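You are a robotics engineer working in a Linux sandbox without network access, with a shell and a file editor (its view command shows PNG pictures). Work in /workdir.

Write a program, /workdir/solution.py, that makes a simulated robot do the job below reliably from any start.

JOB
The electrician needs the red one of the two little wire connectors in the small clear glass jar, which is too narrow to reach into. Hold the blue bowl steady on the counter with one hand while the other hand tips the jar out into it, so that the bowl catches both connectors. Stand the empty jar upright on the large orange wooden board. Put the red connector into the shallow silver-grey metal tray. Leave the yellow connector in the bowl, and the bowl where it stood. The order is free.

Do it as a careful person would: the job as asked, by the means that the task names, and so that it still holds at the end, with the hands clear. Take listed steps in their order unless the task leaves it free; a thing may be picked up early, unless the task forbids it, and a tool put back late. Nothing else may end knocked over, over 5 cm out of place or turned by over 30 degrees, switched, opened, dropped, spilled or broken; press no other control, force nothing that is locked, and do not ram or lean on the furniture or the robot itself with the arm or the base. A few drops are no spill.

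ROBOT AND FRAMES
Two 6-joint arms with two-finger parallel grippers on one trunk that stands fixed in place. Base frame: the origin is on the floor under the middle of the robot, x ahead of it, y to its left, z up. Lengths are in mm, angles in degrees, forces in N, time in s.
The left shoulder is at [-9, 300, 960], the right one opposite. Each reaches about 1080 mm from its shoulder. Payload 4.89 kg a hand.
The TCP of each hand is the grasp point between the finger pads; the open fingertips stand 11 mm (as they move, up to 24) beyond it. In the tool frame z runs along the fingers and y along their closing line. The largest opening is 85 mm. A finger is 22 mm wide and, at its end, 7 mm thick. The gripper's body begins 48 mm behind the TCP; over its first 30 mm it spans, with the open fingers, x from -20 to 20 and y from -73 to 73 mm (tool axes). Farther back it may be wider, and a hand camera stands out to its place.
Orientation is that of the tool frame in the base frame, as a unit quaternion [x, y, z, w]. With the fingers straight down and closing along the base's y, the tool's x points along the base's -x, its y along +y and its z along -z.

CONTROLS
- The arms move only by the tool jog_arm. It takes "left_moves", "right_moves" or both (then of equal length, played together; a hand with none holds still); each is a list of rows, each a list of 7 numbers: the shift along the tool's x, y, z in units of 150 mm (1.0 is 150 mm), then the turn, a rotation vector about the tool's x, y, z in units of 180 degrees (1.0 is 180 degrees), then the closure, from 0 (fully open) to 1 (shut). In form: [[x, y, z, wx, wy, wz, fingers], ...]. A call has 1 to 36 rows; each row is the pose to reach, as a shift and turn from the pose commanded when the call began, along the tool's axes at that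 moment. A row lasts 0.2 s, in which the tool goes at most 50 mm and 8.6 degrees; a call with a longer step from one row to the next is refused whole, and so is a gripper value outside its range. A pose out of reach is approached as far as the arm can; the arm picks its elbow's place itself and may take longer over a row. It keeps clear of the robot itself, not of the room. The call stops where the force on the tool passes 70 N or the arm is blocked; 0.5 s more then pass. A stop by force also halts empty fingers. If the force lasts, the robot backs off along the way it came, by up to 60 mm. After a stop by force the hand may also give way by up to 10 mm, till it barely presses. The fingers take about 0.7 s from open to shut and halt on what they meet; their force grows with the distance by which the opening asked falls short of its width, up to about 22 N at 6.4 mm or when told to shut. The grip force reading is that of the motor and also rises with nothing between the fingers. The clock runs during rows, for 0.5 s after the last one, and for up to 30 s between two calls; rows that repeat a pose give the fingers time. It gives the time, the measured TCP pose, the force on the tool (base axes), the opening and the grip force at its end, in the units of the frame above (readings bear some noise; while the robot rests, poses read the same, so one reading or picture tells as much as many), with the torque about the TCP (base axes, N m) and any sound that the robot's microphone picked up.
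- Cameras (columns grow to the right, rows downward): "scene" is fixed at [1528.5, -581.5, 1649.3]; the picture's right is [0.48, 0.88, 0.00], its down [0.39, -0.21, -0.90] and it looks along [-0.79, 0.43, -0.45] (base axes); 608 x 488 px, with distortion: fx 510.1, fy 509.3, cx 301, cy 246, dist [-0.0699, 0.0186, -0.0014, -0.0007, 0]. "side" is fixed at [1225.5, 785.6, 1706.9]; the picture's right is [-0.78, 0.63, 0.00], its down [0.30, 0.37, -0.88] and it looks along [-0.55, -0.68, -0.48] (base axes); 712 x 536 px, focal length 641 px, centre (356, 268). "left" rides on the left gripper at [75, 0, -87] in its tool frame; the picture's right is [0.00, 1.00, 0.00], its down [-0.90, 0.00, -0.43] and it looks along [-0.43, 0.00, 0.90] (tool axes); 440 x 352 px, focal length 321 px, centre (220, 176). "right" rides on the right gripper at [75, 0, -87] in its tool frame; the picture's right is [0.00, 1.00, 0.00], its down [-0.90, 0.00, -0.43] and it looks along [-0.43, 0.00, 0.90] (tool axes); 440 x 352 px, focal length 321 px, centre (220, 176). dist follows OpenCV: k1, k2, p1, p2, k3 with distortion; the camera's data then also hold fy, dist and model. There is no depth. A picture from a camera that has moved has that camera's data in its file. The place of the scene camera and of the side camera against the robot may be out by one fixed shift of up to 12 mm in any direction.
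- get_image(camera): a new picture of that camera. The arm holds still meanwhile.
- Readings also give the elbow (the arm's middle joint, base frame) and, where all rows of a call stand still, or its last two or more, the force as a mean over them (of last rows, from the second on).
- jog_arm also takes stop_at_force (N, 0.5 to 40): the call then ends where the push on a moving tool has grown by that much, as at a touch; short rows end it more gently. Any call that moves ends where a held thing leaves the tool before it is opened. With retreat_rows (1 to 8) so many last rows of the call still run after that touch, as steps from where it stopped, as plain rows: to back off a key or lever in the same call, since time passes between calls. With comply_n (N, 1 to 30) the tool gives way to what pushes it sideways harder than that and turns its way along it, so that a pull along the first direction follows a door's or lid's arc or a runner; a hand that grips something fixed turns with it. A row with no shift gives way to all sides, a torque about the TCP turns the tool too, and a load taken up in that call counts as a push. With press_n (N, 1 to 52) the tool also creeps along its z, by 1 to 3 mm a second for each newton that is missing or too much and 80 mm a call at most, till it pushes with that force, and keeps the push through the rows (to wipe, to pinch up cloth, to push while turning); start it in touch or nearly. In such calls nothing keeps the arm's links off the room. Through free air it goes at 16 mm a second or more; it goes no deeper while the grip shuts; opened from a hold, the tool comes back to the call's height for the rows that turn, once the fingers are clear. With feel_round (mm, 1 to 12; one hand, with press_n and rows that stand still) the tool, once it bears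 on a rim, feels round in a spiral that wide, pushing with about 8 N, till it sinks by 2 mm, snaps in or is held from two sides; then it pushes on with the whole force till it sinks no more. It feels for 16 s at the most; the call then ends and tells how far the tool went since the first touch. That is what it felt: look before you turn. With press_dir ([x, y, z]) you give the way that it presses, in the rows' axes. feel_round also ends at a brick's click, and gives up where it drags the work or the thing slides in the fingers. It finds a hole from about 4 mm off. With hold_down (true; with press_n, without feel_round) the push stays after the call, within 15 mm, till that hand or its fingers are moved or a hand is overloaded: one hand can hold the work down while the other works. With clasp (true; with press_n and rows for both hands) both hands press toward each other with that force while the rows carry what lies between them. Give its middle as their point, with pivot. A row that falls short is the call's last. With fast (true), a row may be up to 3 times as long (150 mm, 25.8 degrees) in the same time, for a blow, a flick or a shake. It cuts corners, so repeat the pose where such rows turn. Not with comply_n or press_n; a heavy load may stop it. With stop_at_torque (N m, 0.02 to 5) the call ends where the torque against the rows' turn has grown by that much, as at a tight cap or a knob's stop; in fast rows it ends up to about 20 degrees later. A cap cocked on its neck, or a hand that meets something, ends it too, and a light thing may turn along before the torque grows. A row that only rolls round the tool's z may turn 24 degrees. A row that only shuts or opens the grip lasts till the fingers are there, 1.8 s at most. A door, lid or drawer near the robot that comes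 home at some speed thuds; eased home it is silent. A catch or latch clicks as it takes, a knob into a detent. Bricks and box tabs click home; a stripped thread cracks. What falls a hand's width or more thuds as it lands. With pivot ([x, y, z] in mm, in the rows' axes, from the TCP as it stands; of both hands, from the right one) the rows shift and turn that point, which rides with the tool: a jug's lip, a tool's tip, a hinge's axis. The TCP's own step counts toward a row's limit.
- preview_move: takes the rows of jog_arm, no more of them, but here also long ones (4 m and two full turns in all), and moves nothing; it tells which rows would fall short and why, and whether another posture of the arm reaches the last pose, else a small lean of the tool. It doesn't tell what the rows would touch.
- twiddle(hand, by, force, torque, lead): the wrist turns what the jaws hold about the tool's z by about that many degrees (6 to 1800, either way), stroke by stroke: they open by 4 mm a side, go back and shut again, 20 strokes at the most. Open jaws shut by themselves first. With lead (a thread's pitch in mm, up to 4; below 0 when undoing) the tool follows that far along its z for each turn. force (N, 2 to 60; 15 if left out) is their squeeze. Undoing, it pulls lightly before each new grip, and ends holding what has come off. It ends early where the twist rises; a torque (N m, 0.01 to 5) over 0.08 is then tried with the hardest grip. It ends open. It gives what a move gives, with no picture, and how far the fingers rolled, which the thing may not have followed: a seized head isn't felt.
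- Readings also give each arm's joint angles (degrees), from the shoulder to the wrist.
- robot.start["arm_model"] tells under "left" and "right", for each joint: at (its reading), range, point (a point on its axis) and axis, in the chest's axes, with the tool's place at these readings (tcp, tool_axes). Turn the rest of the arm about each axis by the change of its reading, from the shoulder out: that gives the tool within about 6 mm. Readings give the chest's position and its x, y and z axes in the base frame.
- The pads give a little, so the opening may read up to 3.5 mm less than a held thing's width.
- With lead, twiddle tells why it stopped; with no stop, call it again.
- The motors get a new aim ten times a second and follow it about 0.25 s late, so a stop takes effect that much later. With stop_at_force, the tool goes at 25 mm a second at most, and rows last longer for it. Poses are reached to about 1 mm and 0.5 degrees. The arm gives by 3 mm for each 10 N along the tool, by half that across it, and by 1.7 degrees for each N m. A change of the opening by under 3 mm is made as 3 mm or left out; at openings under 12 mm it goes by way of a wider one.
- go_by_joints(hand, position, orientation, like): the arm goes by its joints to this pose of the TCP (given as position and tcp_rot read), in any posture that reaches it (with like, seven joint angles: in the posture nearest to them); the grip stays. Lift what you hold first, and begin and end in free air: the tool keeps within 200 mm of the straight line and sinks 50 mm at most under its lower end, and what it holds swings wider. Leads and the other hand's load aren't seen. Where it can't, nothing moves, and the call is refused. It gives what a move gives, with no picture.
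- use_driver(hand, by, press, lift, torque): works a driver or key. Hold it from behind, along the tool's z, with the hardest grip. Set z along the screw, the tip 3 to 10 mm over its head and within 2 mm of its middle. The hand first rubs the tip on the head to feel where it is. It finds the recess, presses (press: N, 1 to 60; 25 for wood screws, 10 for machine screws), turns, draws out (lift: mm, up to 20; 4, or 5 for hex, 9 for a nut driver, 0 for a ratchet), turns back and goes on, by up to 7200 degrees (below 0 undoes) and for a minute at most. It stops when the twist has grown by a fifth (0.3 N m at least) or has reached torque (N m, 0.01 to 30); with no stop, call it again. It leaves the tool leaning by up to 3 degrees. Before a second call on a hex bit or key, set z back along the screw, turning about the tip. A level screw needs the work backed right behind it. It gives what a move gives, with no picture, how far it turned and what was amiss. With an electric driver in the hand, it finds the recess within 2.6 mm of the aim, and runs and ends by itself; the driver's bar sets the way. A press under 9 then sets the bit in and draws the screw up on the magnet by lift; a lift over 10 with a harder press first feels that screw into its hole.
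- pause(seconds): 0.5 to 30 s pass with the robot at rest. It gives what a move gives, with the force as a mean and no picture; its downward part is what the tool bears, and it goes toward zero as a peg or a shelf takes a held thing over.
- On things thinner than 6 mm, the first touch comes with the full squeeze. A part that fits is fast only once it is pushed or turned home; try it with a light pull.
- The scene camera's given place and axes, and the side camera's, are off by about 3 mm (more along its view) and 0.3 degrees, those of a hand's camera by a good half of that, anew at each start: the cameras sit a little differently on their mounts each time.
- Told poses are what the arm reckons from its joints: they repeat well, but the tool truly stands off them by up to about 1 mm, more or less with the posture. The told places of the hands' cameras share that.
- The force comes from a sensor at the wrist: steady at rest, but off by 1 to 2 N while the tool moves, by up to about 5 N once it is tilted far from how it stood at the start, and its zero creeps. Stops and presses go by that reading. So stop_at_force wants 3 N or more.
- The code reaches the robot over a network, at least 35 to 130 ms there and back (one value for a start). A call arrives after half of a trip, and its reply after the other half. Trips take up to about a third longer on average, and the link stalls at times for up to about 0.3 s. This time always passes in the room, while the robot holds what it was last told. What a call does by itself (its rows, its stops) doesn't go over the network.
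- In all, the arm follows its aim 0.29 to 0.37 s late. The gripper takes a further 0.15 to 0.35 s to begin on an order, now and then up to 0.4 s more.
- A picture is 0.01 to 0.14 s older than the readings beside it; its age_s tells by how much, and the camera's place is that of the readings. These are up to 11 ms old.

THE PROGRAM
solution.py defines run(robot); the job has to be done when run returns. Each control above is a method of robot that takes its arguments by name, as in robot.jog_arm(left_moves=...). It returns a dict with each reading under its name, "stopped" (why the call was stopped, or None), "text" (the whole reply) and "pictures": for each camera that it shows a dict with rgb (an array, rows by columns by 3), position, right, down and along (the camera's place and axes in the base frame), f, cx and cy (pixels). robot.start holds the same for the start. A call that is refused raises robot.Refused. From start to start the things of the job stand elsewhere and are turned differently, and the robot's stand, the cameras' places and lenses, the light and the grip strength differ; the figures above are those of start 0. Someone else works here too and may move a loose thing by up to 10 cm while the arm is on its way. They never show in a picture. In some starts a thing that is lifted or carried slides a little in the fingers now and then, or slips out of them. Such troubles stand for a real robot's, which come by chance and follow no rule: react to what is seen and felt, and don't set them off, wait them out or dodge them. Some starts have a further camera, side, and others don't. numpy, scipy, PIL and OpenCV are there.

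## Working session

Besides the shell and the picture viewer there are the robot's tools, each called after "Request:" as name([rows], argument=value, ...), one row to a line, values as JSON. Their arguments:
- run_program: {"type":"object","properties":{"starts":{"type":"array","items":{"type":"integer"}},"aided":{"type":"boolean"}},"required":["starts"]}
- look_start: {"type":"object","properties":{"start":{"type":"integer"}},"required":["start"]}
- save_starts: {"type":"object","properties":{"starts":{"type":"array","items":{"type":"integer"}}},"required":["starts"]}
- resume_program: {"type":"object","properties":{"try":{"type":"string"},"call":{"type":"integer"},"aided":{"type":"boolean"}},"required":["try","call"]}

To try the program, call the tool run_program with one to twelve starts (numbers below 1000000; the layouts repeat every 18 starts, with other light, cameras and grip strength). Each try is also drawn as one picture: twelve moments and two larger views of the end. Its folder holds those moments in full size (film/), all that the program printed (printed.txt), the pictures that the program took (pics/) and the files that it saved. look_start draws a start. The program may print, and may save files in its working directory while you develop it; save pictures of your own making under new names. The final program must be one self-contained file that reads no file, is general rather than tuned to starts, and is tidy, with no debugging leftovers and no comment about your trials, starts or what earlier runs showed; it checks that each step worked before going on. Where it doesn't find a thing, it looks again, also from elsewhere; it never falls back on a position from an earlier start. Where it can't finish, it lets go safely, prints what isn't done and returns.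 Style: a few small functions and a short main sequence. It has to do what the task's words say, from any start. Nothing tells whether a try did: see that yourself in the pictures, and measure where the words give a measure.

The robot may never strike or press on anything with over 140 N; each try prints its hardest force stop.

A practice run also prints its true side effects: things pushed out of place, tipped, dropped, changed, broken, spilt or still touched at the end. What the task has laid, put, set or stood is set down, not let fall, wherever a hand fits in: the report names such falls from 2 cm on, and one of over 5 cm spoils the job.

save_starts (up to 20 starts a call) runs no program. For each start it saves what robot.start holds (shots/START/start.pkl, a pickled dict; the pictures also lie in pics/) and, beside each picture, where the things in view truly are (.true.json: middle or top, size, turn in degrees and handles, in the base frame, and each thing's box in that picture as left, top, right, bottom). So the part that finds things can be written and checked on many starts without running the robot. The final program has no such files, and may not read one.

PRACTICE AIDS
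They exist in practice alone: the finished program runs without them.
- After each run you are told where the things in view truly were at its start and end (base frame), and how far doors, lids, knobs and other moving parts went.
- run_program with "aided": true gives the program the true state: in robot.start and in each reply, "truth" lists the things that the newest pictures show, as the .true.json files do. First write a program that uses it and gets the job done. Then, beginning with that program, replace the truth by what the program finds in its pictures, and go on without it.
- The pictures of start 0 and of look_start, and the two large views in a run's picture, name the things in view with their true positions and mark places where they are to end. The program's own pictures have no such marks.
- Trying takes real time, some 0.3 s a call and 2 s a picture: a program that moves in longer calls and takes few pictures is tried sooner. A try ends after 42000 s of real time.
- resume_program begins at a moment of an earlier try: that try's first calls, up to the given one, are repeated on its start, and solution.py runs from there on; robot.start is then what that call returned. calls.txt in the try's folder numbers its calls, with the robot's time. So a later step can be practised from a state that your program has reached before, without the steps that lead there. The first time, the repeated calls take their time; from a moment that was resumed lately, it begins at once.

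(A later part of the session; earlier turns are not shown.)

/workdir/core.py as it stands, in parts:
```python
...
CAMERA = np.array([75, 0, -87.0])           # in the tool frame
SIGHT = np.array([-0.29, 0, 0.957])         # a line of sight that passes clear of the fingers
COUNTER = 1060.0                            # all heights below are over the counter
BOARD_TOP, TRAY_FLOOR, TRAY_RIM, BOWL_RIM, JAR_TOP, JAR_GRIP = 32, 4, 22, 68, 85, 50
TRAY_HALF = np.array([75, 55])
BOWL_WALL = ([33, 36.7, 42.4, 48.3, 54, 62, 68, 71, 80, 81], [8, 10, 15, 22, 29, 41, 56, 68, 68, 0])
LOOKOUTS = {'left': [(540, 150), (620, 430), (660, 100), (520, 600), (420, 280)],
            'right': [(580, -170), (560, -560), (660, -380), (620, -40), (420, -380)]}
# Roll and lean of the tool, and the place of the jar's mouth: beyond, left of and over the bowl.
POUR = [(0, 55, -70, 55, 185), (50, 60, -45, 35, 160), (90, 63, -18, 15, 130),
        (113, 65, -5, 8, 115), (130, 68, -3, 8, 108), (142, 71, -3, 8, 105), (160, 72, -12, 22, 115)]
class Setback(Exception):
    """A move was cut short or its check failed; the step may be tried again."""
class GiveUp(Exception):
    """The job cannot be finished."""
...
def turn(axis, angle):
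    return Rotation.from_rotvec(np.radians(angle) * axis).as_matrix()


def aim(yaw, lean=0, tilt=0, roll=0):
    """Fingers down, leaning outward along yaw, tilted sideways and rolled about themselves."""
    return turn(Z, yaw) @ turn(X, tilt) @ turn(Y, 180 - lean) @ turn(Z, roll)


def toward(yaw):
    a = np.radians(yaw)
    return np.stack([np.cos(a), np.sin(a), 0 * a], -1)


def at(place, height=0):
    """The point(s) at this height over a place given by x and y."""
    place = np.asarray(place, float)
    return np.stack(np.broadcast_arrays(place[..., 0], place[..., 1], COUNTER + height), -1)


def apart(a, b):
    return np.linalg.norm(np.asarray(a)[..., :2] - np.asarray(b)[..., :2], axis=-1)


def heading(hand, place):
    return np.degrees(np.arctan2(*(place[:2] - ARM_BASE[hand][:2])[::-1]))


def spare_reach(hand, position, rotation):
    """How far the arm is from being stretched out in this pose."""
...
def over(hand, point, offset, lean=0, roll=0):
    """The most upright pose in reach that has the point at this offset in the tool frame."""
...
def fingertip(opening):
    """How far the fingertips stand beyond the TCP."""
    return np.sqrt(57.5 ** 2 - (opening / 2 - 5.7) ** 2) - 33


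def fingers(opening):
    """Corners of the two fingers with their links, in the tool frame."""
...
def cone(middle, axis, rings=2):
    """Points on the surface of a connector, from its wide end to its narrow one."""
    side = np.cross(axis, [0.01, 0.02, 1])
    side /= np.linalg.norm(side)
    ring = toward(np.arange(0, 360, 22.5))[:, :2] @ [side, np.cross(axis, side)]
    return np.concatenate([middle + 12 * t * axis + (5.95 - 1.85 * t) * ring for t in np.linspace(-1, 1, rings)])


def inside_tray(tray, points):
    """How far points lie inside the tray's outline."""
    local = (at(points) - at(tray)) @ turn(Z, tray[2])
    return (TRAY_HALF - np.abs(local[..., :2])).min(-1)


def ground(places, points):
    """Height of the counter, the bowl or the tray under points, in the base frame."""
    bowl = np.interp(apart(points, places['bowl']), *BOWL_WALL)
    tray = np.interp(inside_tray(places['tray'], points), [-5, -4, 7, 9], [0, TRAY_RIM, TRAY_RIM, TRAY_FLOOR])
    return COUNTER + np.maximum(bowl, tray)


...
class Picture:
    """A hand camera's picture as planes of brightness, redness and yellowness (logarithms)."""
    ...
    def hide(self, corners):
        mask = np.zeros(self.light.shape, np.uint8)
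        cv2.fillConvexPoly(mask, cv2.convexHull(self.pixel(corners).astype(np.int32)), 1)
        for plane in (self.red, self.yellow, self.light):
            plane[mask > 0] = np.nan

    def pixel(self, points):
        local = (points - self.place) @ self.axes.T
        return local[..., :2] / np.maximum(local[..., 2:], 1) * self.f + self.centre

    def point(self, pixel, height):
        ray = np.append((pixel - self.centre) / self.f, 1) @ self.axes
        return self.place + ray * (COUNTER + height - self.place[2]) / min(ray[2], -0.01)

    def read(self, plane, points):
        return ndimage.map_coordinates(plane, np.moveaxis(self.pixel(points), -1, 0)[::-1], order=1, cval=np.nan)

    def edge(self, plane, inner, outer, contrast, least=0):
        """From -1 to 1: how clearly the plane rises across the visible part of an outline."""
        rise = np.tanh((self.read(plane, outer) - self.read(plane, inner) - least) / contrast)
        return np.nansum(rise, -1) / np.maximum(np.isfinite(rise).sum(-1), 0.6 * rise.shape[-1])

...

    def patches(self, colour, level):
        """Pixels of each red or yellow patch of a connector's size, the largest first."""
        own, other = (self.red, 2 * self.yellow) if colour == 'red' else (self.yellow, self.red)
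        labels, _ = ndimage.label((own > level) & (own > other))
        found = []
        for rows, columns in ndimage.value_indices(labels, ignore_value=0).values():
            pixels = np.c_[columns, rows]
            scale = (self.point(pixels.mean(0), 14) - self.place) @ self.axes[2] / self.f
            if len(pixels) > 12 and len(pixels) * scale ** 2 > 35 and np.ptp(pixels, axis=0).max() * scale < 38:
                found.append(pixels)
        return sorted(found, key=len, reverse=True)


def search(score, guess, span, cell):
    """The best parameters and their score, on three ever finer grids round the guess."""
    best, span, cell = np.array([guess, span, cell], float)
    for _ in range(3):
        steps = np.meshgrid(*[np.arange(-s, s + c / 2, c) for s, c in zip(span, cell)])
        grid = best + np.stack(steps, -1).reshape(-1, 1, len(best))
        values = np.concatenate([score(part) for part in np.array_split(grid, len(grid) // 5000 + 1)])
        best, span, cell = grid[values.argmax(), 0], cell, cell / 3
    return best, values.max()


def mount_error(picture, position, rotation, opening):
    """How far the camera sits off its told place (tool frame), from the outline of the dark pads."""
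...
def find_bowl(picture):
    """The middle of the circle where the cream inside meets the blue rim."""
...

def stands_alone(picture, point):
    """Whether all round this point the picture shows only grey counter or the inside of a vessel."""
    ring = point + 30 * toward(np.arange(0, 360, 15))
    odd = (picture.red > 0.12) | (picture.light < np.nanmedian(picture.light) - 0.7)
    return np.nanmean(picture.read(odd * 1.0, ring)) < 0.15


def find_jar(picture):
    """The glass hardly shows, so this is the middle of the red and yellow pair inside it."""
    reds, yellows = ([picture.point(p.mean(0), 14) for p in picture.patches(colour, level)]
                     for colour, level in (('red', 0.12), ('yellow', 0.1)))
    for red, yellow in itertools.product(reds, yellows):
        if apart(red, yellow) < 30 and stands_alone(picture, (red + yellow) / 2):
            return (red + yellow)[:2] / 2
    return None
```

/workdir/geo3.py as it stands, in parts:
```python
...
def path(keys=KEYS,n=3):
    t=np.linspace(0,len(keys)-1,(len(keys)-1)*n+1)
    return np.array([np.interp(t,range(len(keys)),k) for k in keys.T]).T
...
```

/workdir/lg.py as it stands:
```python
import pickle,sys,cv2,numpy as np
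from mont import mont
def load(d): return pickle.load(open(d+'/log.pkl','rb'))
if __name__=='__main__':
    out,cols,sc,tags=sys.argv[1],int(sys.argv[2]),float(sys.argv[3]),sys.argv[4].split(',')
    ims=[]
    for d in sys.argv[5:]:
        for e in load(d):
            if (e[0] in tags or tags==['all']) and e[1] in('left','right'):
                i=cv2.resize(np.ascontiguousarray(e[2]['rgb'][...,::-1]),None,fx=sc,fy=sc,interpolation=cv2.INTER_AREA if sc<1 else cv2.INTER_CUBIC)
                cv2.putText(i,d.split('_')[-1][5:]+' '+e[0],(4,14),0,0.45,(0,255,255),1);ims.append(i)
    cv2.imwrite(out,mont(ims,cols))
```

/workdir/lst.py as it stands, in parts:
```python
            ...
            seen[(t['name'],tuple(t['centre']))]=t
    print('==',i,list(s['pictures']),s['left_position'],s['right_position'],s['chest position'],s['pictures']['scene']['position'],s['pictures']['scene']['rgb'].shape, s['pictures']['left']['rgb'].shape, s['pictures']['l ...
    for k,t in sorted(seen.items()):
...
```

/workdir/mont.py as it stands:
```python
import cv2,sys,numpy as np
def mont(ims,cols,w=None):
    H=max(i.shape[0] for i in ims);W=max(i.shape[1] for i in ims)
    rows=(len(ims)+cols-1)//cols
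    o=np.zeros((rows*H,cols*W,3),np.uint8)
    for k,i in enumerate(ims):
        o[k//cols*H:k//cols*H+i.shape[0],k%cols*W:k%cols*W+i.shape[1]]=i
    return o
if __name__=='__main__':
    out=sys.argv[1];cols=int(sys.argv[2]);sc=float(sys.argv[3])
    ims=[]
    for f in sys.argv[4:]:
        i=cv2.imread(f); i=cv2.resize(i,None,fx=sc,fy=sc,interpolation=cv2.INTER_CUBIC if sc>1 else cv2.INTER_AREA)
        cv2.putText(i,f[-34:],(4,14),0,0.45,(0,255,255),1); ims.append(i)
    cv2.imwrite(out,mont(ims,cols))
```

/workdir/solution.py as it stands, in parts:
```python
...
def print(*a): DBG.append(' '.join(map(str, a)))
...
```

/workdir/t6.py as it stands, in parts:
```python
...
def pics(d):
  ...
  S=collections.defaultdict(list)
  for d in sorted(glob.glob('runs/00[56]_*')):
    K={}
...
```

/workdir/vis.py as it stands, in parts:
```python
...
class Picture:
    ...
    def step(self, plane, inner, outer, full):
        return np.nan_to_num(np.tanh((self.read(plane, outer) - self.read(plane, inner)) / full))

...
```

```bash
cd /workdir && python - <<'E'
s=open('core.py').read()
a=s.index('    def patches');b=s.index('def search')
s=s[:a]+'''    def patches(self, colour, level):
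        """Pixels of each pure red or yellow patch of a connector's size, the largest first."""
        own, other, purity = (self.red, self.yellow, 0.27) if colour == 'red' else (self.yellow, self.red, 0.8)
        labels, _ = ndimage.label((own > level) & (own > other))
        found = []
        for patch in ndimage.value_indices(labels, ignore_value=0).values():
            pixels = np.transpose(patch[::-1])
            scale = (self.point(pixels.mean(0), 14) - self.place) @ self.axes[2] / self.f
            if (len(pixels) > 12 and len(pixels) * scale ** 2 > 50 and np.ptp(pixels, axis=0).max() * scale < 40
                    and np.median(other[patch]) < purity * np.median(own[patch])):
                found.append(pixels)
        return sorted(found, key=len, reverse=True)


'''+s[b:]
a=s.index('def stands_alone')
s=s[:a]+'''def find_jar(picture):
    """The glass hardly shows, so this is the middle of the pale red and yellow pair inside it."""
    reds, yellows = ([picture.point(p.mean(0), 14)[:2] for p in picture.patches(colour, level)]
                     for colour, level in (('red', 0.12), ('yellow', 0.1)))
    pairs = [(red + yellow) / 2 for red, yellow in itertools.product(reds, yellows) if apart(red, yellow) < 32]
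    return pairs[0] if pairs else None


def find_connector(picture, colour):
    patches = picture.patches(colour, BARE[colour])
    return picture.point(patches[0].mean(0), 14)[:2] if patches else None


def fit_connector(pictures, colour, near, places):
    """Middle and axis of the cone whose silhouettes match the patches near a place, or None."""
    directions = toward(np.arange(0, 360, 15))[:, :2].T
    seen = []
    for picture in pictures:
        patches = [p for p in picture.patches(colour, BARE[colour]) if apart(picture.point(p.mean(0), 14), near) < 45]
        if patches:
            seen.append((picture, patches[0], (patches[0] @ directions).max(0)))
    if not seen:
        return None

    def unpack(v):
        return v[:3], v[3:6] / np.linalg.norm(v[3:6])

    def misfit(v):
        points = cone(*unpack(v))
        outlines = [(picture.pixel(points) @ directions).max(0) + v[6] - extent for picture, _, extent in seen]
        resting = (points[:, 2] - ground(places, points)).min()
        return np.r_[np.concatenate(outlines), 2 * resting, 2 * v[6], np.linalg.norm(v[3:6]) - 1]

    middle = np.mean([picture.point(patch.mean(0), 14) for picture, patch, _ in seen], axis=0)
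    axes = [*toward(np.arange(0, 360, 60)), Z, -Z]
    fits = [least_squares(misfit, [*middle, *axis, 0], loss='soft_l1', max_nfev=30) for axis in axes]
    best = min(fits, key=lambda fit: fit.cost)
    pictures[0].value = best.cost, best.x[6]
    return unpack(best.x)
'''
s=s.replace("# Roll and lean","BARE = {'red': 0.4, 'yellow': 0.55}         # least tint of a connector outside the jar\n# Roll and lean")
open('core.py','w').write(s)
E
cat > t11.py <<'E'
import pickle,collections,time
from core import *
from mont import mont
C=pickle.load(open('cache.pkl','rb'));ims=[]
for d,tag,h,P,K,tr in C:
    if tag in('survey','jarhigh','jarpre'):
        v=find_jar(P)
        if v is None and tag!='survey' or v is not None and apart(v,K['small jar']['centre'])>6:print('JAR',d,tag,v)
    if tag in('survey','bowl','tray'):
        for c in BARE:
            v=find_connector(P,c)
            if v is not None:print('false',c,d,tag,h,v.round())
E_=[]
for d in sorted({c[0] for c in C}):
    ps=[c for c in C if c[0]==d and c[1] in('inbowl','prepick')][-2:]
    if len(ps)<2 or ps[1][1]!='prepick':continue
    B=np.array([t for t in ps[0][5] if 'bowl' in t['name']][0]['centre']);places={'bowl':find_bowl(ps[0][3]),'tray':np.array([0,0,0])}
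    W=[t for t in ps[0][5] if 'wire' in t['name']]
    im=np.ascontiguousarray(ps[1][3].rgb[...,::-1]);im=cv2.resize(im,None,fx=2,fy=2,interpolation=cv2.INTER_CUBIC)
    for c in BARE:
        t0=time.time();m,a=fit_connector([p[3] for p in ps],c,find_connector(ps[0][3],c),places)
        t=min(W,key=lambda t:apart(t['centre'],m));e=m-t['centre'];E_.append(e)
        print(d[-7:],c,e.round(1),'tilt',round(np.degrees(np.arccos(a[2]))),t['tilt'],np.round(ps[0][3].value,1),round(time.time()-t0,1))
        cv2.polylines(im,[cv2.convexHull(((ps[1][3].pixel(cone(m,a))+.25)*2).astype(np.int32))],True,(0,255,0),1)
    ims.append(cv2.getRectSubPix(im,(280,280),tuple(2*ps[1][3].pixel(np.mean([t['centre'] for t in W],0)))))
print(np.mean(E_,0),np.std(E_,0));cv2.imwrite('v/a.png',mont(ims,5))
E
python t11.py
```

```text
false yellow runs/005_start0 survey left [1021.  337.]
false yellow runs/005_start0 survey right [810. 118.]
false red runs/005_start0 survey left [712.   6.]
false yellow runs/005_start0 survey left [1027.  378.]
false red runs/005_start0 tray right [ 777. -515.]
false yellow runs/005_start13 survey left [1022.  450.]
false yellow runs/005_start13 bowl right [789. 254.]
false yellow runs/005_start16 survey left [1020.  563.]
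false yellow runs/005_start16 survey left [729. 374.]
false yellow runs/005_start16 bowl right [817. 323.]
false red runs/006_start1 survey right [ 980. -348.]
false yellow runs/006_start1 survey left [1021.  449.]
false yellow runs/006_start11 survey right [821. 155.]
false yellow runs/006_start12 survey left [689. 463.]
false yellow runs/006_start14 survey left [1021.  563.]
false yellow runs/006_start15 survey left [1021.  566.]
false yellow runs/006_start2 survey left [1023.  451.]
false red runs/006_start3 survey right [ 979. -352.]
false yellow runs/006_start3 survey left [1022.  450.]
false yellow runs/006_start4 survey left [1024.  565.]
false red runs/006_start5 survey left [815. 594.]
false yellow runs/006_start5 survey left [907. 334.]
false red runs/006_start5 survey right [ 902. -380.]
false yellow runs/006_start5 survey right [721.  99.]
false yellow runs/006_start5 survey left [725.  92.]
false red runs/006_start6 survey right [ 980. -356.]
false yellow runs/006_start6 survey left [1022.  451.]
false red runs/006_start6 bowl right [ 960. -342.]
false red runs/006_start8 survey right [ 951. -346.]
false yellow runs/006_start8 survey left [964. 392.]
false red runs/006_start8 survey right [ 944. -391.]
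false yellow runs/006_start8 survey right [773. 148.]
false yellow runs/006_start9 survey left [1024.  393.]
false yellow runs/006_start9 survey right [828. 154.]
JAR runs/006_start9 jarpre [713.12692585  44.25215771]
_start0 red [-0.9  1.   1. ] tilt 140 139 [10.3 -1.5] 0.2
_start0 yellow [-7.   0.6  8.9] tilt 36 99 [137.7  -3.9] 0.2
start13 red [-1.2  0.6  2.3] tilt 87 99 [10.9 -2.3] 0.2
start13 yellow [0.6 2.  0.9] tilt 106 99 [25.9 -1.5] 0.2
start16 red [0.7 0.3 0.1] tilt 100 99 [12.  -1.8] 0.1
start16 yellow [-1.   0.1  2.2] tilt 87 99 [ 9.3 -1.8] 0.2
_start1 red [-0.1 -0.2  2.2] tilt 87 99 [12.  -1.7] 0.2
_start1 yellow [0.3 0.3 0.5] tilt 94 99 [11.4 -1.7] 0.2
start11 red [ 0.1 -0.2 -0.5] tilt 99 99 [ 9.6 -1.5] 0.2
start11 yellow [-2.1  0.5  2.3] tilt 113 99 [10.  -1.9] 0.2
start12 red [ 0.5  0.6 -0.9] tilt 101 99 [21.  -1.7] 0.2
start12 yellow [-0.1 -0.7  1.2] tilt 112 99 [14.2 -1.1] 0.2
start14 red [-0.1  0.4  0.5] tilt 96 99 [ 9.5 -1.9] 0.1
start14 yellow [ 0.2  0.8 -0.4] tilt 99 99 [10.2 -2.5] 0.2
start15 red [-0.5  1.   0.3] tilt 101 99 [ 7.3 -2.3] 0.1
start15 yellow [ 0.1  0.  -0.2] tilt 99 99 [11.7 -2.5] 0.1
_start2 red [ 0.9 -0.4  0.5] tilt 128 127 [ 5.2 -1.3] 0.2
_start2 yellow [-3.2 -3.5  7. ] tilt 142 99 [31.1 -1.3] 0.2
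_start3 red [-1.1  0.8  2.1] tilt 112 99 [12.4 -1.3] 0.1
_start3 yellow [-0.5 -0.4  1.1] tilt 92 99 [14.2 -2.6] 0.2
_start5 red [-0.7  0.3 -0. ] tilt 177 180 [17.1 -1.5] 0.2
_start5 yellow [-0.8  0.  -0.1] tilt 99 99 [12.2 -2.2] 0.2
_start6 red [-1.1  0.2  1.6] tilt 107 99 [15.9 -2.4] 0.1
_start6 yellow [-0.2  0.2  1.5] tilt 103 99 [21.5 -2.1] 0.2
_start8 red [-2.6  0.1  2.4] tilt 84 99 [15.6 -2.1] 0.2
_start8 yellow [-2.2 -0.9  2.6] tilt 118 99 [18.5 -1.7] 0.1
_start9 red [-0.3 -0.9  1.9] tilt 89 99 [ 8.2 -1.7] 0.1
_start9 yellow [ 0.6  0.5 -1.1] tilt 99 99 [11.4 -1.3] 0.2
[-0.77589591  0.12094093  1.42164161] [1.56134131 0.92395559 2.10525239]
```

View /workdir/v/a.png

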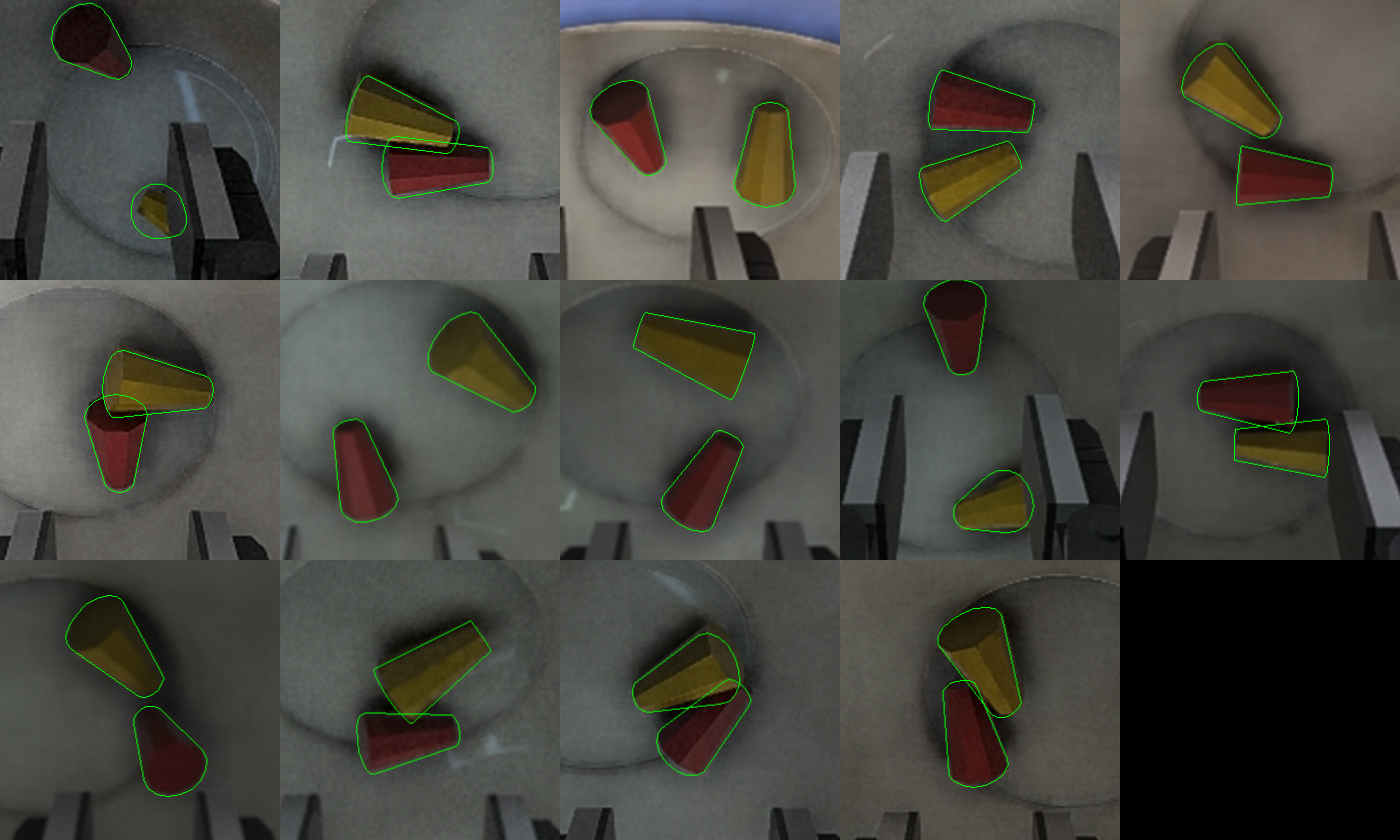

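```bash
cd /workdir && cat > t12.py <<'E'
from t6 import *
from mont import mont
ims=[]
for d in sorted(glob.glob('runs/00[56]_*')):
    o=[]
    for e,P in pics(d):
        if e[0] not in('prepour','upright','lifted','stood2','stood'):continue
        r=e[4];p=np.array(r['left_position']);R=Rotation.from_quat(r['left_tcp_rot']).as_matrix()
        if e[0].startswith('stood'):
            J=[t for t in e[3] if 'jar' in t['name']]
            if not J:continue
            J=J[0]['centre'];side=P.axes[0]
            col=at(J,BOARD_TOP)+np.arange(4,44,5)[:,None]*Z
            v=P.edge(P.yellow,np.r_[col+16*side,col-16*side],np.r_[col+28*side,col-28*side],.15)
            o.append(f'{e[0]} {v:.2f}');continue
        g=np.array([p+y*R[:,1]-z*Z for y in range(-16,17,2) for z in range(24,46,3)])
        a,b=P.read(P.red,g),P.read(P.yellow,g)
        o.append(f'{e[0]} r{((a>.15)&(b<.27*a)).mean():.2f} y{((b>.1)&(a<.8*b)).mean():.2f}')
        if e[0]!='lifted':
            im=np.ascontiguousarray(e[2]['rgb'][60:240,130:310,::-1])
            for q in P.pixel(g[[0,7,-8,-1]]):cv2.circle(im,(int(q[0])-130,int(q[1])-60),2,(0,255,0),-1)
            ims.append(im)
    print(d[-7:],' | '.join(o))
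cv2.imwrite('v/a.png',mont(ims,8))
E
python t12.py
```

```text
_start0 lifted r0.36 y0.21 | prepour r0.36 y0.18 | upright r0.00 y0.00 | stood 0.58 | stood2 0.99
start13 lifted r0.35 y0.20 | prepour r0.37 y0.20 | upright r0.00 y0.00 | stood 0.85 | stood2 0.99
start16 lifted r0.35 y0.21 | prepour r0.35 y0.21 | upright r0.00 y0.00 | stood 0.85 | stood2 0.99
_start1 lifted r0.29 y0.16 | prepour r0.30 y0.16 | upright r0.00 y0.00 | stood 0.86 | stood2 0.99
start11 lifted r0.35 y0.18 | prepour r0.35 y0.18 | upright r0.00 y0.00 | stood 0.82 | stood2 0.99
start12 lifted r0.34 y0.22 | prepour r0.34 y0.23 | upright r0.00 y0.00 | stood 0.84 | stood2 1.00
start14 lifted r0.32 y0.19 | prepour r0.30 y0.22 | upright r0.01 y0.00 | stood 0.86 | stood2 1.00
start15 lifted r0.35 y0.24 | prepour r0.33 y0.28 | upright r0.00 y0.00 | stood 0.81 | stood2 0.98
_start2 lifted r0.37 y0.20 | prepour r0.38 y0.21 | upright r0.00 y0.00 | stood 0.86 | stood2 1.00
_start3 lifted r0.35 y0.19 | prepour r0.38 y0.21 | upright r0.00 y0.00 | stood 0.84 | stood2 1.00
_start4 lifted r0.00 y0.00 | prepour r0.00 y0.00 | upright r0.00 y0.00 | stood 0.00 | stood2 0.00
_start5 lifted r0.36 y0.15 | prepour r0.35 y0.19 | upright r0.00 y0.00 | stood 0.70 | stood2 0.99
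_start6 lifted r0.37 y0.19 | prepour r0.38 y0.19 | upright r0.00 y0.00 | stood 0.86 | stood2 1.00
_start8 lifted r0.37 y0.17 | prepour r0.38 y0.17 | upright r0.00 y0.00 | stood 0.82 | stood2 1.00
_start9 lifted r0.37 y0.17 | prepour r0.35 y0.16 | upright r0.00 y0.00 | stood 0.82 | stood2 0.99
```

View /workdir/v/a.png

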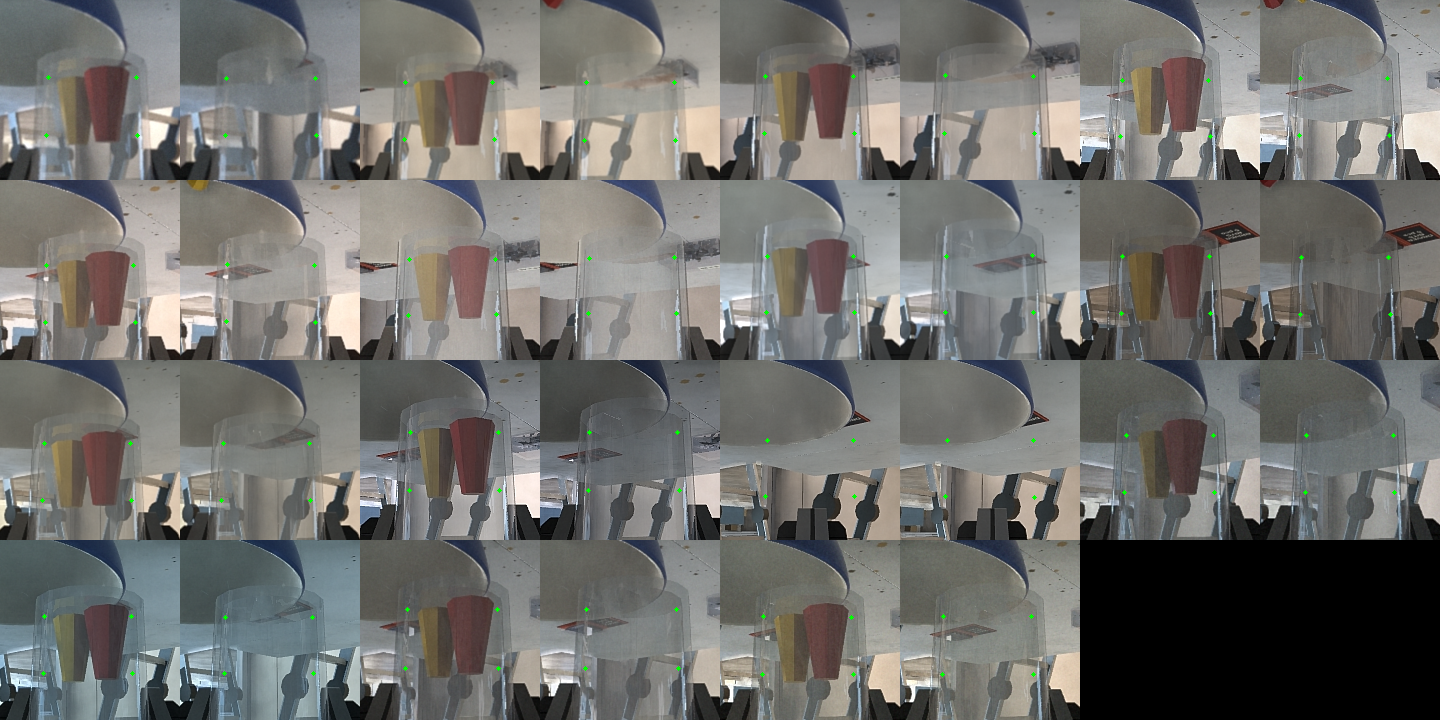

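```bash
cd /workdir && cat >> core.py <<'E'


def jar_is_empty(picture, tcp):
    """Whether neither colour shows over the bottom of the upright jar that is held at this point."""
    points = tcp + np.arange(-16, 17, 2)[:, None, None] * picture.axes[0] - np.arange(24, 46, 3)[:, None] * Z
    red, yellow = picture.read(picture.red, points), picture.read(picture.yellow, points)
    return ((red > 0.15) & (yellow < 0.27 * red) | (yellow > 0.1) & (red < 0.8 * yellow)).mean() < 0.07


def jar_stands_on_board(picture, place):
    """Whether the glass shows as a pale upright column against the wood near this place."""
    sides = np.array([side * picture.axes[0] for side in (1, -1) for _ in range(8)])
    heights = np.tile(np.linspace(4, 46, 8), 2)[:, None] * Z

    def score(v):
        column = at(v, BOARD_TOP) + heights
        return picture.edge(picture.yellow, column + 16 * sides, column + 28 * sides, 0.15)

    picture.value = search(score, place, [15, 15], [3, 3])[1]
    return search(score, place, [15, 15], [3, 3])[1] > 0.65


# For each thing: the hand that looks, its finder, and the distance and lean of a close look.
THINGS = {'jar': ('left', find_jar, 260, 25),
          'board': ('left', find_board, 400, 0),
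          'bowl': ('right', find_bowl, 270, 0),
          'tray': ('right', find_tray, 290, 0),
          'red': ('right', lambda picture: find_connector(picture, 'red'), 240, 0),
          'yellow': ('right', lambda picture: find_connector(picture, 'yellow'), 240, 0)}


# ---------------------------------------------------------------- planning a grip on a connector

def grip_risks(places, target, other, rotation):
    """For one tool rotation: risk, TCP position and opening of grips with various offsets and gaps."""
    middle, axis = target
    along = axis @ rotation
    slant = np.degrees(np.arccos(min(abs(along[1]), 1)))
    contacts = np.outer([-6, -6], along) if slant > 45 else np.outer([-12, 12], along) - 2 * Z
    width = ((cone(*target) - middle) @ rotation)[:, 1]
    offset, gap_a, gap_b = np.array(list(itertools.product((-8, -4, 0, 4, 8), *[(2, 3.5, 5.5)] * 2))).T
    opening = np.ptp(width) + gap_a + gap_b
    tips = np.c_[contacts[:, 0].mean() + offset, width.min() - gap_a + opening / 2, 0 * offset]
    camera = [(x, y, -68) for x in (55, 78, 102) for y in (-24, 24)]
    hand = np.array([np.r_[fingers(w).reshape(-1, 3), camera] - fingertip(w) * Z for w in opening])
    for _ in range(3):
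        points = middle + (tips[:, None] + hand) @ rotation.T
        tips[:, 2] += (points[..., 2] - ground(places, points) - 3 * (hand[..., 2] < -1)).min(1) * 0.8
    risk = (np.exp(-gap_a) + np.exp(-gap_b) + (min(slant, 90 - slant) / 45) ** 2 + 0.03 * (slant < 45)
            + np.exp((contacts[:, 2] - tips[:, 2:] + 1) / 1.3).mean(1)
            + np.exp((np.abs(contacts[:, 0] - tips[:, :1]) - 11) / 1.5).mean(1))
    if other:
        local = (cone(*other, rings=5) - middle) @ rotation - tips[:, None]
        beside = np.maximum(np.abs(local[..., 0]) - 11, np.abs(local[..., 1]) - opening[:, None] / 2 - 7.5)
        risk += 0.6 * np.exp(-np.maximum(beside, local[..., 2]).min(1) / 1.3)
    return zip(risk, middle + (tips - fingertip(opening)[:, None] * Z) @ rotation.T, opening)


def plan_grip(places, target, other):
    """The least risky grip that misses the walls and the other connector: risk, pose, opening."""
    middle, axis = target
    best = (np.inf, None, None)
    leans = [(0, 0), *itertools.product((8, 16, 24, 32), range(0, 360, 30))]
    for (lean, way), yaw in itertools.product(leans, range(-130, 131, 10)):
        rotation = turn(toward(way), lean) @ aim(heading('right', middle) + yaw)
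        if 0.4 < abs(axis @ rotation[:, 1]) < 0.94 or spare_reach('right', middle - 90 * rotation[:, 2], rotation) < 8:
            continue
        risk, position, opening = min(grip_risks(places, target, other, rotation), key=lambda grip: grip[0])
        risk += 0.002 * lean + 0.0002 * abs(yaw)
        if risk < best[0]:
            best = (risk, (position, rotation), opening)
    return best


# ---------------------------------------------------------------- the robot

class Rig:
    """The robot with its last readings, its cameras' corrections and the places seen so far."""

    def __init__(self, robot):
        self.robot, self.reading = robot, robot.start
        self.closure = {'left': 0.0, 'right': 0.0}
        self.cameras, self.places, self.taken = {}, {}, {}

    def pose(self, hand):
        return np.array(self.reading[hand + '_position']), Rotation.from_quat(self.reading[hand + '_tcp_rot']).as_matrix()

    def opening(self, hand):
        return self.reading[hand + '_opening']

    def holds(self, hand):
        return self.closure[hand] == 1 and self.opening(hand) > 3

    def play(self, hand, poses, **options):
        """Run through poses, one a row; tell why that stopped, if it did."""
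        for first in range(0, len(poses), 35):
            here, frame = self.pose(hand)
            rows = [[*((p - here) @ frame / 150), *(Rotation.from_matrix(frame.T @ r).as_rotvec() / np.pi),
                     self.closure[hand]] for p, r in poses[first:first + 35]]
            self.reading = self.robot.jog_arm(**{hand + '_moves': rows + rows[-1:]}, **options)
            if self.reading['stopped']:
                break
        return self.reading['stopped']

    def steps(self, hand, way, shift, swing):
        poses = [self.pose(hand)]
        for position, rotation in way:
            p, r = poses[-1]
            change = Rotation.from_matrix(r.T @ rotation).as_rotvec(degrees=True)
            count = int(max(np.linalg.norm(position - p) / shift, np.linalg.norm(change) / swing)) + 1
            poses += [(p + (position - p) * t, r @ turn(change, t)) for t in np.arange(1, count + 1) / count]
        return poses[1:]

    def move(self, hand, *way, shift=40, swing=7):
        """Go through free air, by at most this shift and swing a row, and keep what is held."""
        held = self.holds(hand)
        stopped = self.play(hand, self.steps(hand, way, shift, swing))
        if stopped or held and not self.holds(hand):
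            raise Setback(f'the {hand} hand was stopped or lost its hold ({stopped})')

    def slide(self, hand, change, shift=15):
        position, rotation = self.pose(hand)
        self.move(hand, (position + change, rotation), shift=shift)

    def feel(self, hand, pose, shift, force=3.5):
        """Go slowly toward a pose; tell whether something was touched on the way."""
        return bool(self.play(hand, self.steps(hand, [pose], shift, 7), stop_at_force=force))

    def grip(self, hand, opening):
        self.closure[hand] = 1 - min(opening, 85) / 85
        self.play(hand, [self.pose(hand)])

    def take(self, hand, least, most):
        """Shut the fingers on something of this width."""
        self.taken[hand] = self.pose(hand)
        self.grip(hand, 0)
        if not least < self.opening(hand) < most:
            raise Setback(f'the {hand} hand shut to {self.opening(hand)} mm')

    def look(self, hand):
        """A picture without the fingers; a camera's first one also gives its colour cast and true place."""
        data = self.robot.get_image(camera=hand)['pictures'][hand]
        position, rotation = self.pose(hand)
        if hand not in self.cameras:
            first = Picture(data)
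            self.cameras[hand] = first.cast, mount_error(first, position, rotation, self.opening(hand))
        picture = Picture(data, self.cameras[hand][0], rotation @ self.cameras[hand][1])
        for finger in fingers(self.opening(hand)):
            picture.hide(position + finger @ rotation.T)
        return picture

    def look_at(self, hand, place, distance, lean=0, roll=0):
        self.move(hand, over(hand, at(place, 20), CAMERA + distance * SIGHT, lean, roll))
        return self.look(hand)


# ---------------------------------------------------------------- steps

def locate(rig, name):
    """Look at a thing from close by; where it isn't there, search the counter from above."""
    hand, find, distance, lean = THINGS[name]
    lookouts, expected = list(LOOKOUTS[hand]), rig.places.get(name)
    for _ in range(16):
        if expected is not None:
            place = find(rig.look_at(hand, expected, distance, lean))
            if place is not None and apart(place, expected) < distance / 5:
                rig.places[name] = place
                return place
            expected = place
        elif lookouts:
            rig.move(hand, (at(lookouts.pop(0), 340), aim(0)))
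            expected = find(rig.look(hand))
    raise GiveUp(f'cannot find the {name} one' if name in BARE else f'cannot find the {name}')


def let_go(rig, hand):
    """Set what the hand holds down where it was taken, open and draw back."""
    if rig.holds(hand):
        position, rotation = rig.taken[hand]
        if np.linalg.norm(position - rig.pose(hand)[0]) > 15:
            rig.move(hand, (position + 100 * Z, rotation))
            rig.feel(hand, (position - 5 * Z, rotation), 3)
    rig.grip(hand, 85 if hand == 'left' else max(rig.opening(hand) + 5, 22))
    if rig.pose(hand)[0][2] < COUNTER + 110:
        rig.slide(hand, -65 * rig.pose(hand)[1][:, 2])


def persist(rig, hand, step, tries=4):
    """Do a step; after a setback let go and begin it again."""
    for _ in range(tries):
        try:
            return step(rig)
        except Setback as setback:
            print(f'{step.__name__}: {setback}')
            let_go(rig, hand)
    raise GiveUp(f'{step.__name__} failed {tries} times')


def hold_bowl(rig):
    """Pinch the rim on the side away from the jar's path, with the fingers along the wall."""
    rig.grip('right', 40)
    bowl = locate(rig, 'bowl')
    side = heading('left', bowl) - 45
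    rotation = aim(side + 90, 37, 10)
    position = at(bowl, BOWL_RIM + 1) + 71 * toward(side) - 5 * toward(side + 90)
    rig.move('right', (position + 55 * turn(toward(side + 90), 10) @ Z, rotation))
    check = find_bowl(rig.look('right'))
    if check is None or apart(check, bowl) > 7:
        raise Setback('the bowl is not where it was')
    if rig.feel('right', (position, rotation), 5, force=6):
        raise Setback('something is in the way of the rim')
    rig.take('right', 3, 22)


def release_bowl(rig):
    rig.grip('right', 36)
    rig.slide('right', 60 * turn(toward(heading('left', rig.places['bowl']) + 45), 10) @ Z)


def take_jar(rig):
    jar = locate(rig, 'jar')
    position, rotation = at(jar, JAR_GRIP), aim(heading('left', jar) - 15, JAR_LEAN)
    rig.move('left', (position - 65 * rotation[:, 2], rotation))
    check = find_jar(rig.look('left'))
    if check is None or apart(check, jar) > 15:
        raise Setback('the jar is not where it was')
    rig.move('left', (position, rotation), shift=20)
    rig.take('left', 34, 50)
    rig.slide('left', 100 * Z)


def empty_jar(rig):
    """Roll the jar over with its mouth low over the bowl's middle; farther if anything stays in."""
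    take_jar(rig)
    bowl = rig.places['bowl']
    frame = turn(Z, heading('left', bowl))
    mouth = (JAR_TOP - JAR_GRIP) * aim(0, JAR_LEAN).T @ Z
    rotations = [frame @ aim(0, lean, roll=roll) for roll, lean, *_ in POUR]
    way = [(at(bowl) + frame @ key[2:] - r @ mouth, r) for key, r in zip(POUR, rotations)]
    if min(spare_reach('left', *pose) for pose in way[:-1]) < -12:
        raise GiveUp('the bowl is out of reach for pouring')
    for tipped in (way[:-1], way, way):
        rig.move('left', *tipped[:3])
        rig.move('left', *tipped[3:], swing=3)
        rig.move('left', *tipped[-2::-1])
        if jar_is_empty(rig.look('left'), rig.pose('left')[0]):
            return
    raise GiveUp('the connectors stay in the jar')


def stand_jar(rig):
    spot = locate(rig, 'board')
    position, rotation = at(spot, BOARD_TOP + JAR_GRIP), aim(heading('left', spot), JAR_LEAN)
    rig.move('left', (position + 65 * Z, rotation), (position + 25 * Z, rotation))
    if not rig.feel('left', (position - 20 * Z, rotation), 2.5, force=4):
        raise Setback('the jar met no board')
    rig.grip('left', 85)
    rig.slide('left', -80 * rotation[:, 2])
    if not jar_stands_on_board(rig.look_at('left', spot, 300, 20), spot):
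        raise GiveUp('the jar does not stand on the board')


def measure_connectors(rig, near):
    """Middle and axis of each connector near a place, from two sides; None for one not seen."""
    pictures = [rig.look_at('right', near, 200, roll=roll) for roll in (75, -75)]
    return {colour: fit_connector(pictures, colour, near, rig.places) for colour in BARE}


def pick(rig, pose, opening):
    position, rotation = pose
    down = rotation[:, 2]
    rig.grip('right', opening)
    rig.move('right', (position - 70 * down + 20 * Z, rotation), (position - 65 * down, rotation))
    if not rig.feel('right', (position - 16 * down, rotation), 5, force=5):
        rig.feel('right', (position + 3 * down, rotation), 1.4, force=3)
    if (position - rig.pose('right')[0]) @ down > 4:
        raise Setback('the fingers met something early')
    rig.slide('right', -1.2 * down)
    rig.take('right', 7, 28)
    rig.slide('right', -75 * down)


def put(rig, place):
    """Lower the held connector at a place till it touches, and let it go."""
    floor = at(place, ground(rig.places, at(place)) - COUNTER)
    position, rotation = over('right', floor, fingertip(rig.opening('right')) * Z)
    rig.move('right', (position + 80 * Z, rotation), (position + 28 * Z, rotation), shift=30)
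    if not rig.feel('right', (position - 4 * Z, rotation), 1.8, force=3):
        raise Setback('the connector met no floor')
    rig.grip('right', rig.opening('right') + 10)
    rig.slide('right', 80 * Z)


def lies_in(rig, vessel, place):
    return apart(place, rig.places['bowl']) < 60 if vessel == 'bowl' else inside_tray(rig.places['tray'], place) > 4


def deliver(rig, colour, vessel):
    """Bring a connector into a vessel from wherever it lies, and see it there."""
    place = locate(rig, colour)
    if lies_in(rig, vessel, place):
        return
    bowl = locate(rig, 'bowl') if apart(place, rig.places['bowl']) < 110 else rig.places['bowl']
    seen = measure_connectors(rig, bowl if lies_in(rig, 'bowl', place) else place)
    target, other = seen.pop(colour), seen.popitem()[1]
    if target is None:
        raise Setback(f'the {colour} one is not where it was')
    risk, pose, opening = plan_grip(rig.places, target, other)
    if risk > 0.45 and other:
        other_risk, *other_grip = plan_grip(rig.places, other, target)
        if other_risk < risk:
            pick(rig, *other_grip)
            put(rig, bowl - 16 * (target[0][:2] - bowl) / apart(target[0], bowl))
            raise Setback('the other connector had to be moved aside')
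    pick(rig, pose, opening)
    goal = rig.places[colour] = locate(rig, vessel)[:2]
    put(rig, goal)
    locate(rig, vessel)
    if not lies_in(rig, vessel, locate(rig, colour)):
        raise Setback(f'the {colour} one is not in the {vessel}')


def sort_connectors(rig):
    deliver(rig, 'red', 'tray')
    deliver(rig, 'yellow', 'bowl')


def run(robot):
    rig = Rig(robot)
    undone = ['empty the jar into the bowl', 'stand the jar on the board', 'put the red connector in the tray']
    try:
        for name in ('jar', 'board', 'tray'):
            locate(rig, name)
        persist(rig, 'right', hold_bowl)
        persist(rig, 'left', empty_jar)
        undone.pop(0)
        stand_jar(rig)
        undone.pop(0)
        release_bowl(rig)
        rig.places['red'] = rig.places['yellow'] = rig.places['bowl']
        persist(rig, 'right', sort_connectors, tries=10)
        print('Done.')
    except (GiveUp, Setback, robot.Refused) as reason:
        print(f'Stopped: {reason}. Not done: {"; ".join(undone)}.')
        for hand in ('left', 'right'):
            let_go(rig, hand)
E
python - <<'E'
s=open('/workdir/core.py').read()
s=s.replace("TRAY_HALF = np","JAR_LEAN = 55                               # of the tool while the jar in it is upright\nTRAY_HALF = np")
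s=s.replace("np.concatenate(outlines), 2 * resting, 2 * v[6]","np.concatenate(outlines), 2 * resting, v[6] + 1.5")
open('/workdir/core.py','w').write(s)
E
cat > footer.py <<'E'


# ======================= development logging
import pickle as _pk, sys as _sys, time as _time, traceback as _tb
_LOG, _DBG = [], []
def _who():
    names = [f.name for f in _tb.extract_stack() if f.name in globals() and f.name not in ('run', '_who', 'persist', '_run')]
    return '/'.join(n for n in names if not n.startswith('_'))
def _fmt(v):
    if isinstance(v, (tuple, list)): return '(' + ','.join(map(_fmt, v)) + ')'
    if isinstance(v, dict): return str({k: _fmt(x) for k, x in v.items()})
    if isinstance(v, np.ndarray): return np.array2string(v[:, 2] if v.ndim == 2 else v, precision=2, suppress_small=True, separator=',').replace(' ', '')
    return f'{v:.2f}' if isinstance(v, float) else str(v)
class _Proxy:
    def __init__(s, robot): s.robot, s.start, s.Refused, s.r, s.n = robot, robot.start, robot.Refused, robot.start, 0
    def jog_arm(s, **k):
        s.n += 1; r = s.r = s.robot.jog_arm(**k); h = 'left' if 'left_moves' in k else 'right'
        extra = [l[:150] for l in r['text'].split('\n') if not l.startswith(('left', 'right', 'chest', 'time', 'stopped')) and l.strip()]
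        _DBG.append(f"{s.n} t{r['time']} {_who()} {h[0]} n{len(k[h + '_moves'])} {r[h + '_position']} op{r[h + '_opening']} F{r[h + '_contact_force']} {(r['stopped'] or '')[:90]} {extra or ''}")
        return r
    def get_image(s, camera):
        s.n += 1; r = s.robot.get_image(camera=camera)
        _LOG.append((f'{s.n} ' + _who(), camera, r['pictures'][camera], r.get('truth'), {k: v for k, v in s.r.items() if k.startswith(('left', 'right'))}))
        _DBG.append(f'{s.n} LOOK {camera} ' + ' '.join(f"{t['name'].split()[-1]}{[int(c) for c in t['centre']]}t{t['tilt']}" for t in r.get('truth') or [] if t['name'].split()[-1] in ('jar', 'bowl', 'tray', 'connector')))
        return r
def _spy(name):
    f = globals()[name]
    def _g(*a, **k):
        t = _time.time(); v = f(*a, **k); p = a[0][0] if isinstance(a[0], list) else a[0]
        _DBG.append(f"   {name} {a[1] if len(a) > 1 and isinstance(a[1], str) else ''} {_fmt(v)} val {_fmt(getattr(p, 'value', ''))} {_time.time() - t:.1f}s")
        return v
    globals()[name] = _g
    for k, v in THINGS.items():
        if v[1] is f: THINGS[k] = (v[0], _g, *v[2:])
for _n in [n for n in globals() if n.startswith(('find_', 'jar_', 'fit_', 'plan_', 'mount_'))]: _spy(_n)
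_print = print
def print(*a): _DBG.append('>>> ' + ' '.join(map(str, a))); _print(*[str(x)[:170] for x in a])
_run = globals().get('practice', run)
def run(robot):
    try: _run(_Proxy(robot))
    finally:
        _pk.dump(_LOG, open('log.pkl', 'wb')); open('dbg.txt', 'w').write('\n'.join(_DBG) + '\n'); _LOG.clear(); _DBG.clear()
E
cat core.py footer.py > solution.py; python - <<'E'
import sys,time;sys.path.insert(0,'/workdir')
from core import *
pl={'bowl':np.array([700.,-100]),'tray':np.array([700,-400,0.])}
def lying(x,y,yaw): return at([700+x,-100+y],14.2),toward(yaw)*.988-.156*Z
for t,o in((lying(0,0,0),None),(lying(25,0,90),None),(lying(-25,0,90),None),(lying(0,25,0),None),(lying(0,22,90),None),(lying(25,0,90),lying(12,0,-90)),(lying(12,0,-90),lying(25,0,90)),(lying(-25,0,90),lying(-12,0,-90))):
    t0=time.time();r,(p,R),w=plan_grip(pl,t,o);print(round(r,2),(p+fingertip(w)*R[:,2]-t[0]).round(1),R[:,2].round(2),R[:,1].round(2),round(w,1),round(time.time()-t0,1))
E
```

```text
0.03 [-5.9 -0.4 -6.2] [ 0. -0. -1.] [0.06 1.   0.  ] 26.6 0.6
0.28 [-3.6 -1.7 -2.1] [ 0.12 -0.07 -0.99] [-0.09  0.99 -0.08] 34.3 0.6
0.31 [ 8.3 -1.7 -2. ] [ 0.12 -0.07 -0.99] [ 0.05  1.   -0.06] 34.1 0.7
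0.31 [-1.6 -8.3 -1.9] [-0.07 -0.12 -0.99] [-1.    0.03  0.07] 34.0 0.6
0.04 [ 0.2 -5.9 -5.4] [ 0.  0. -1.] [-1.    0.03  0.  ] 26.6 0.7
1.19 [ 7.8 -1.   2.6] [ 0.53 -0.   -0.85] [0.06 1.   0.04] 32.9 0.6
0.31 [-8.   0.9 -6.2] [ 0. -0. -1.] [0.07 1.   0.  ] 36.7 0.7
11.09 [ 0.3 -2.1  2.5] [ 0.  0. -1.] [-0.13  0.99  0.  ] 33.4 0.8
```

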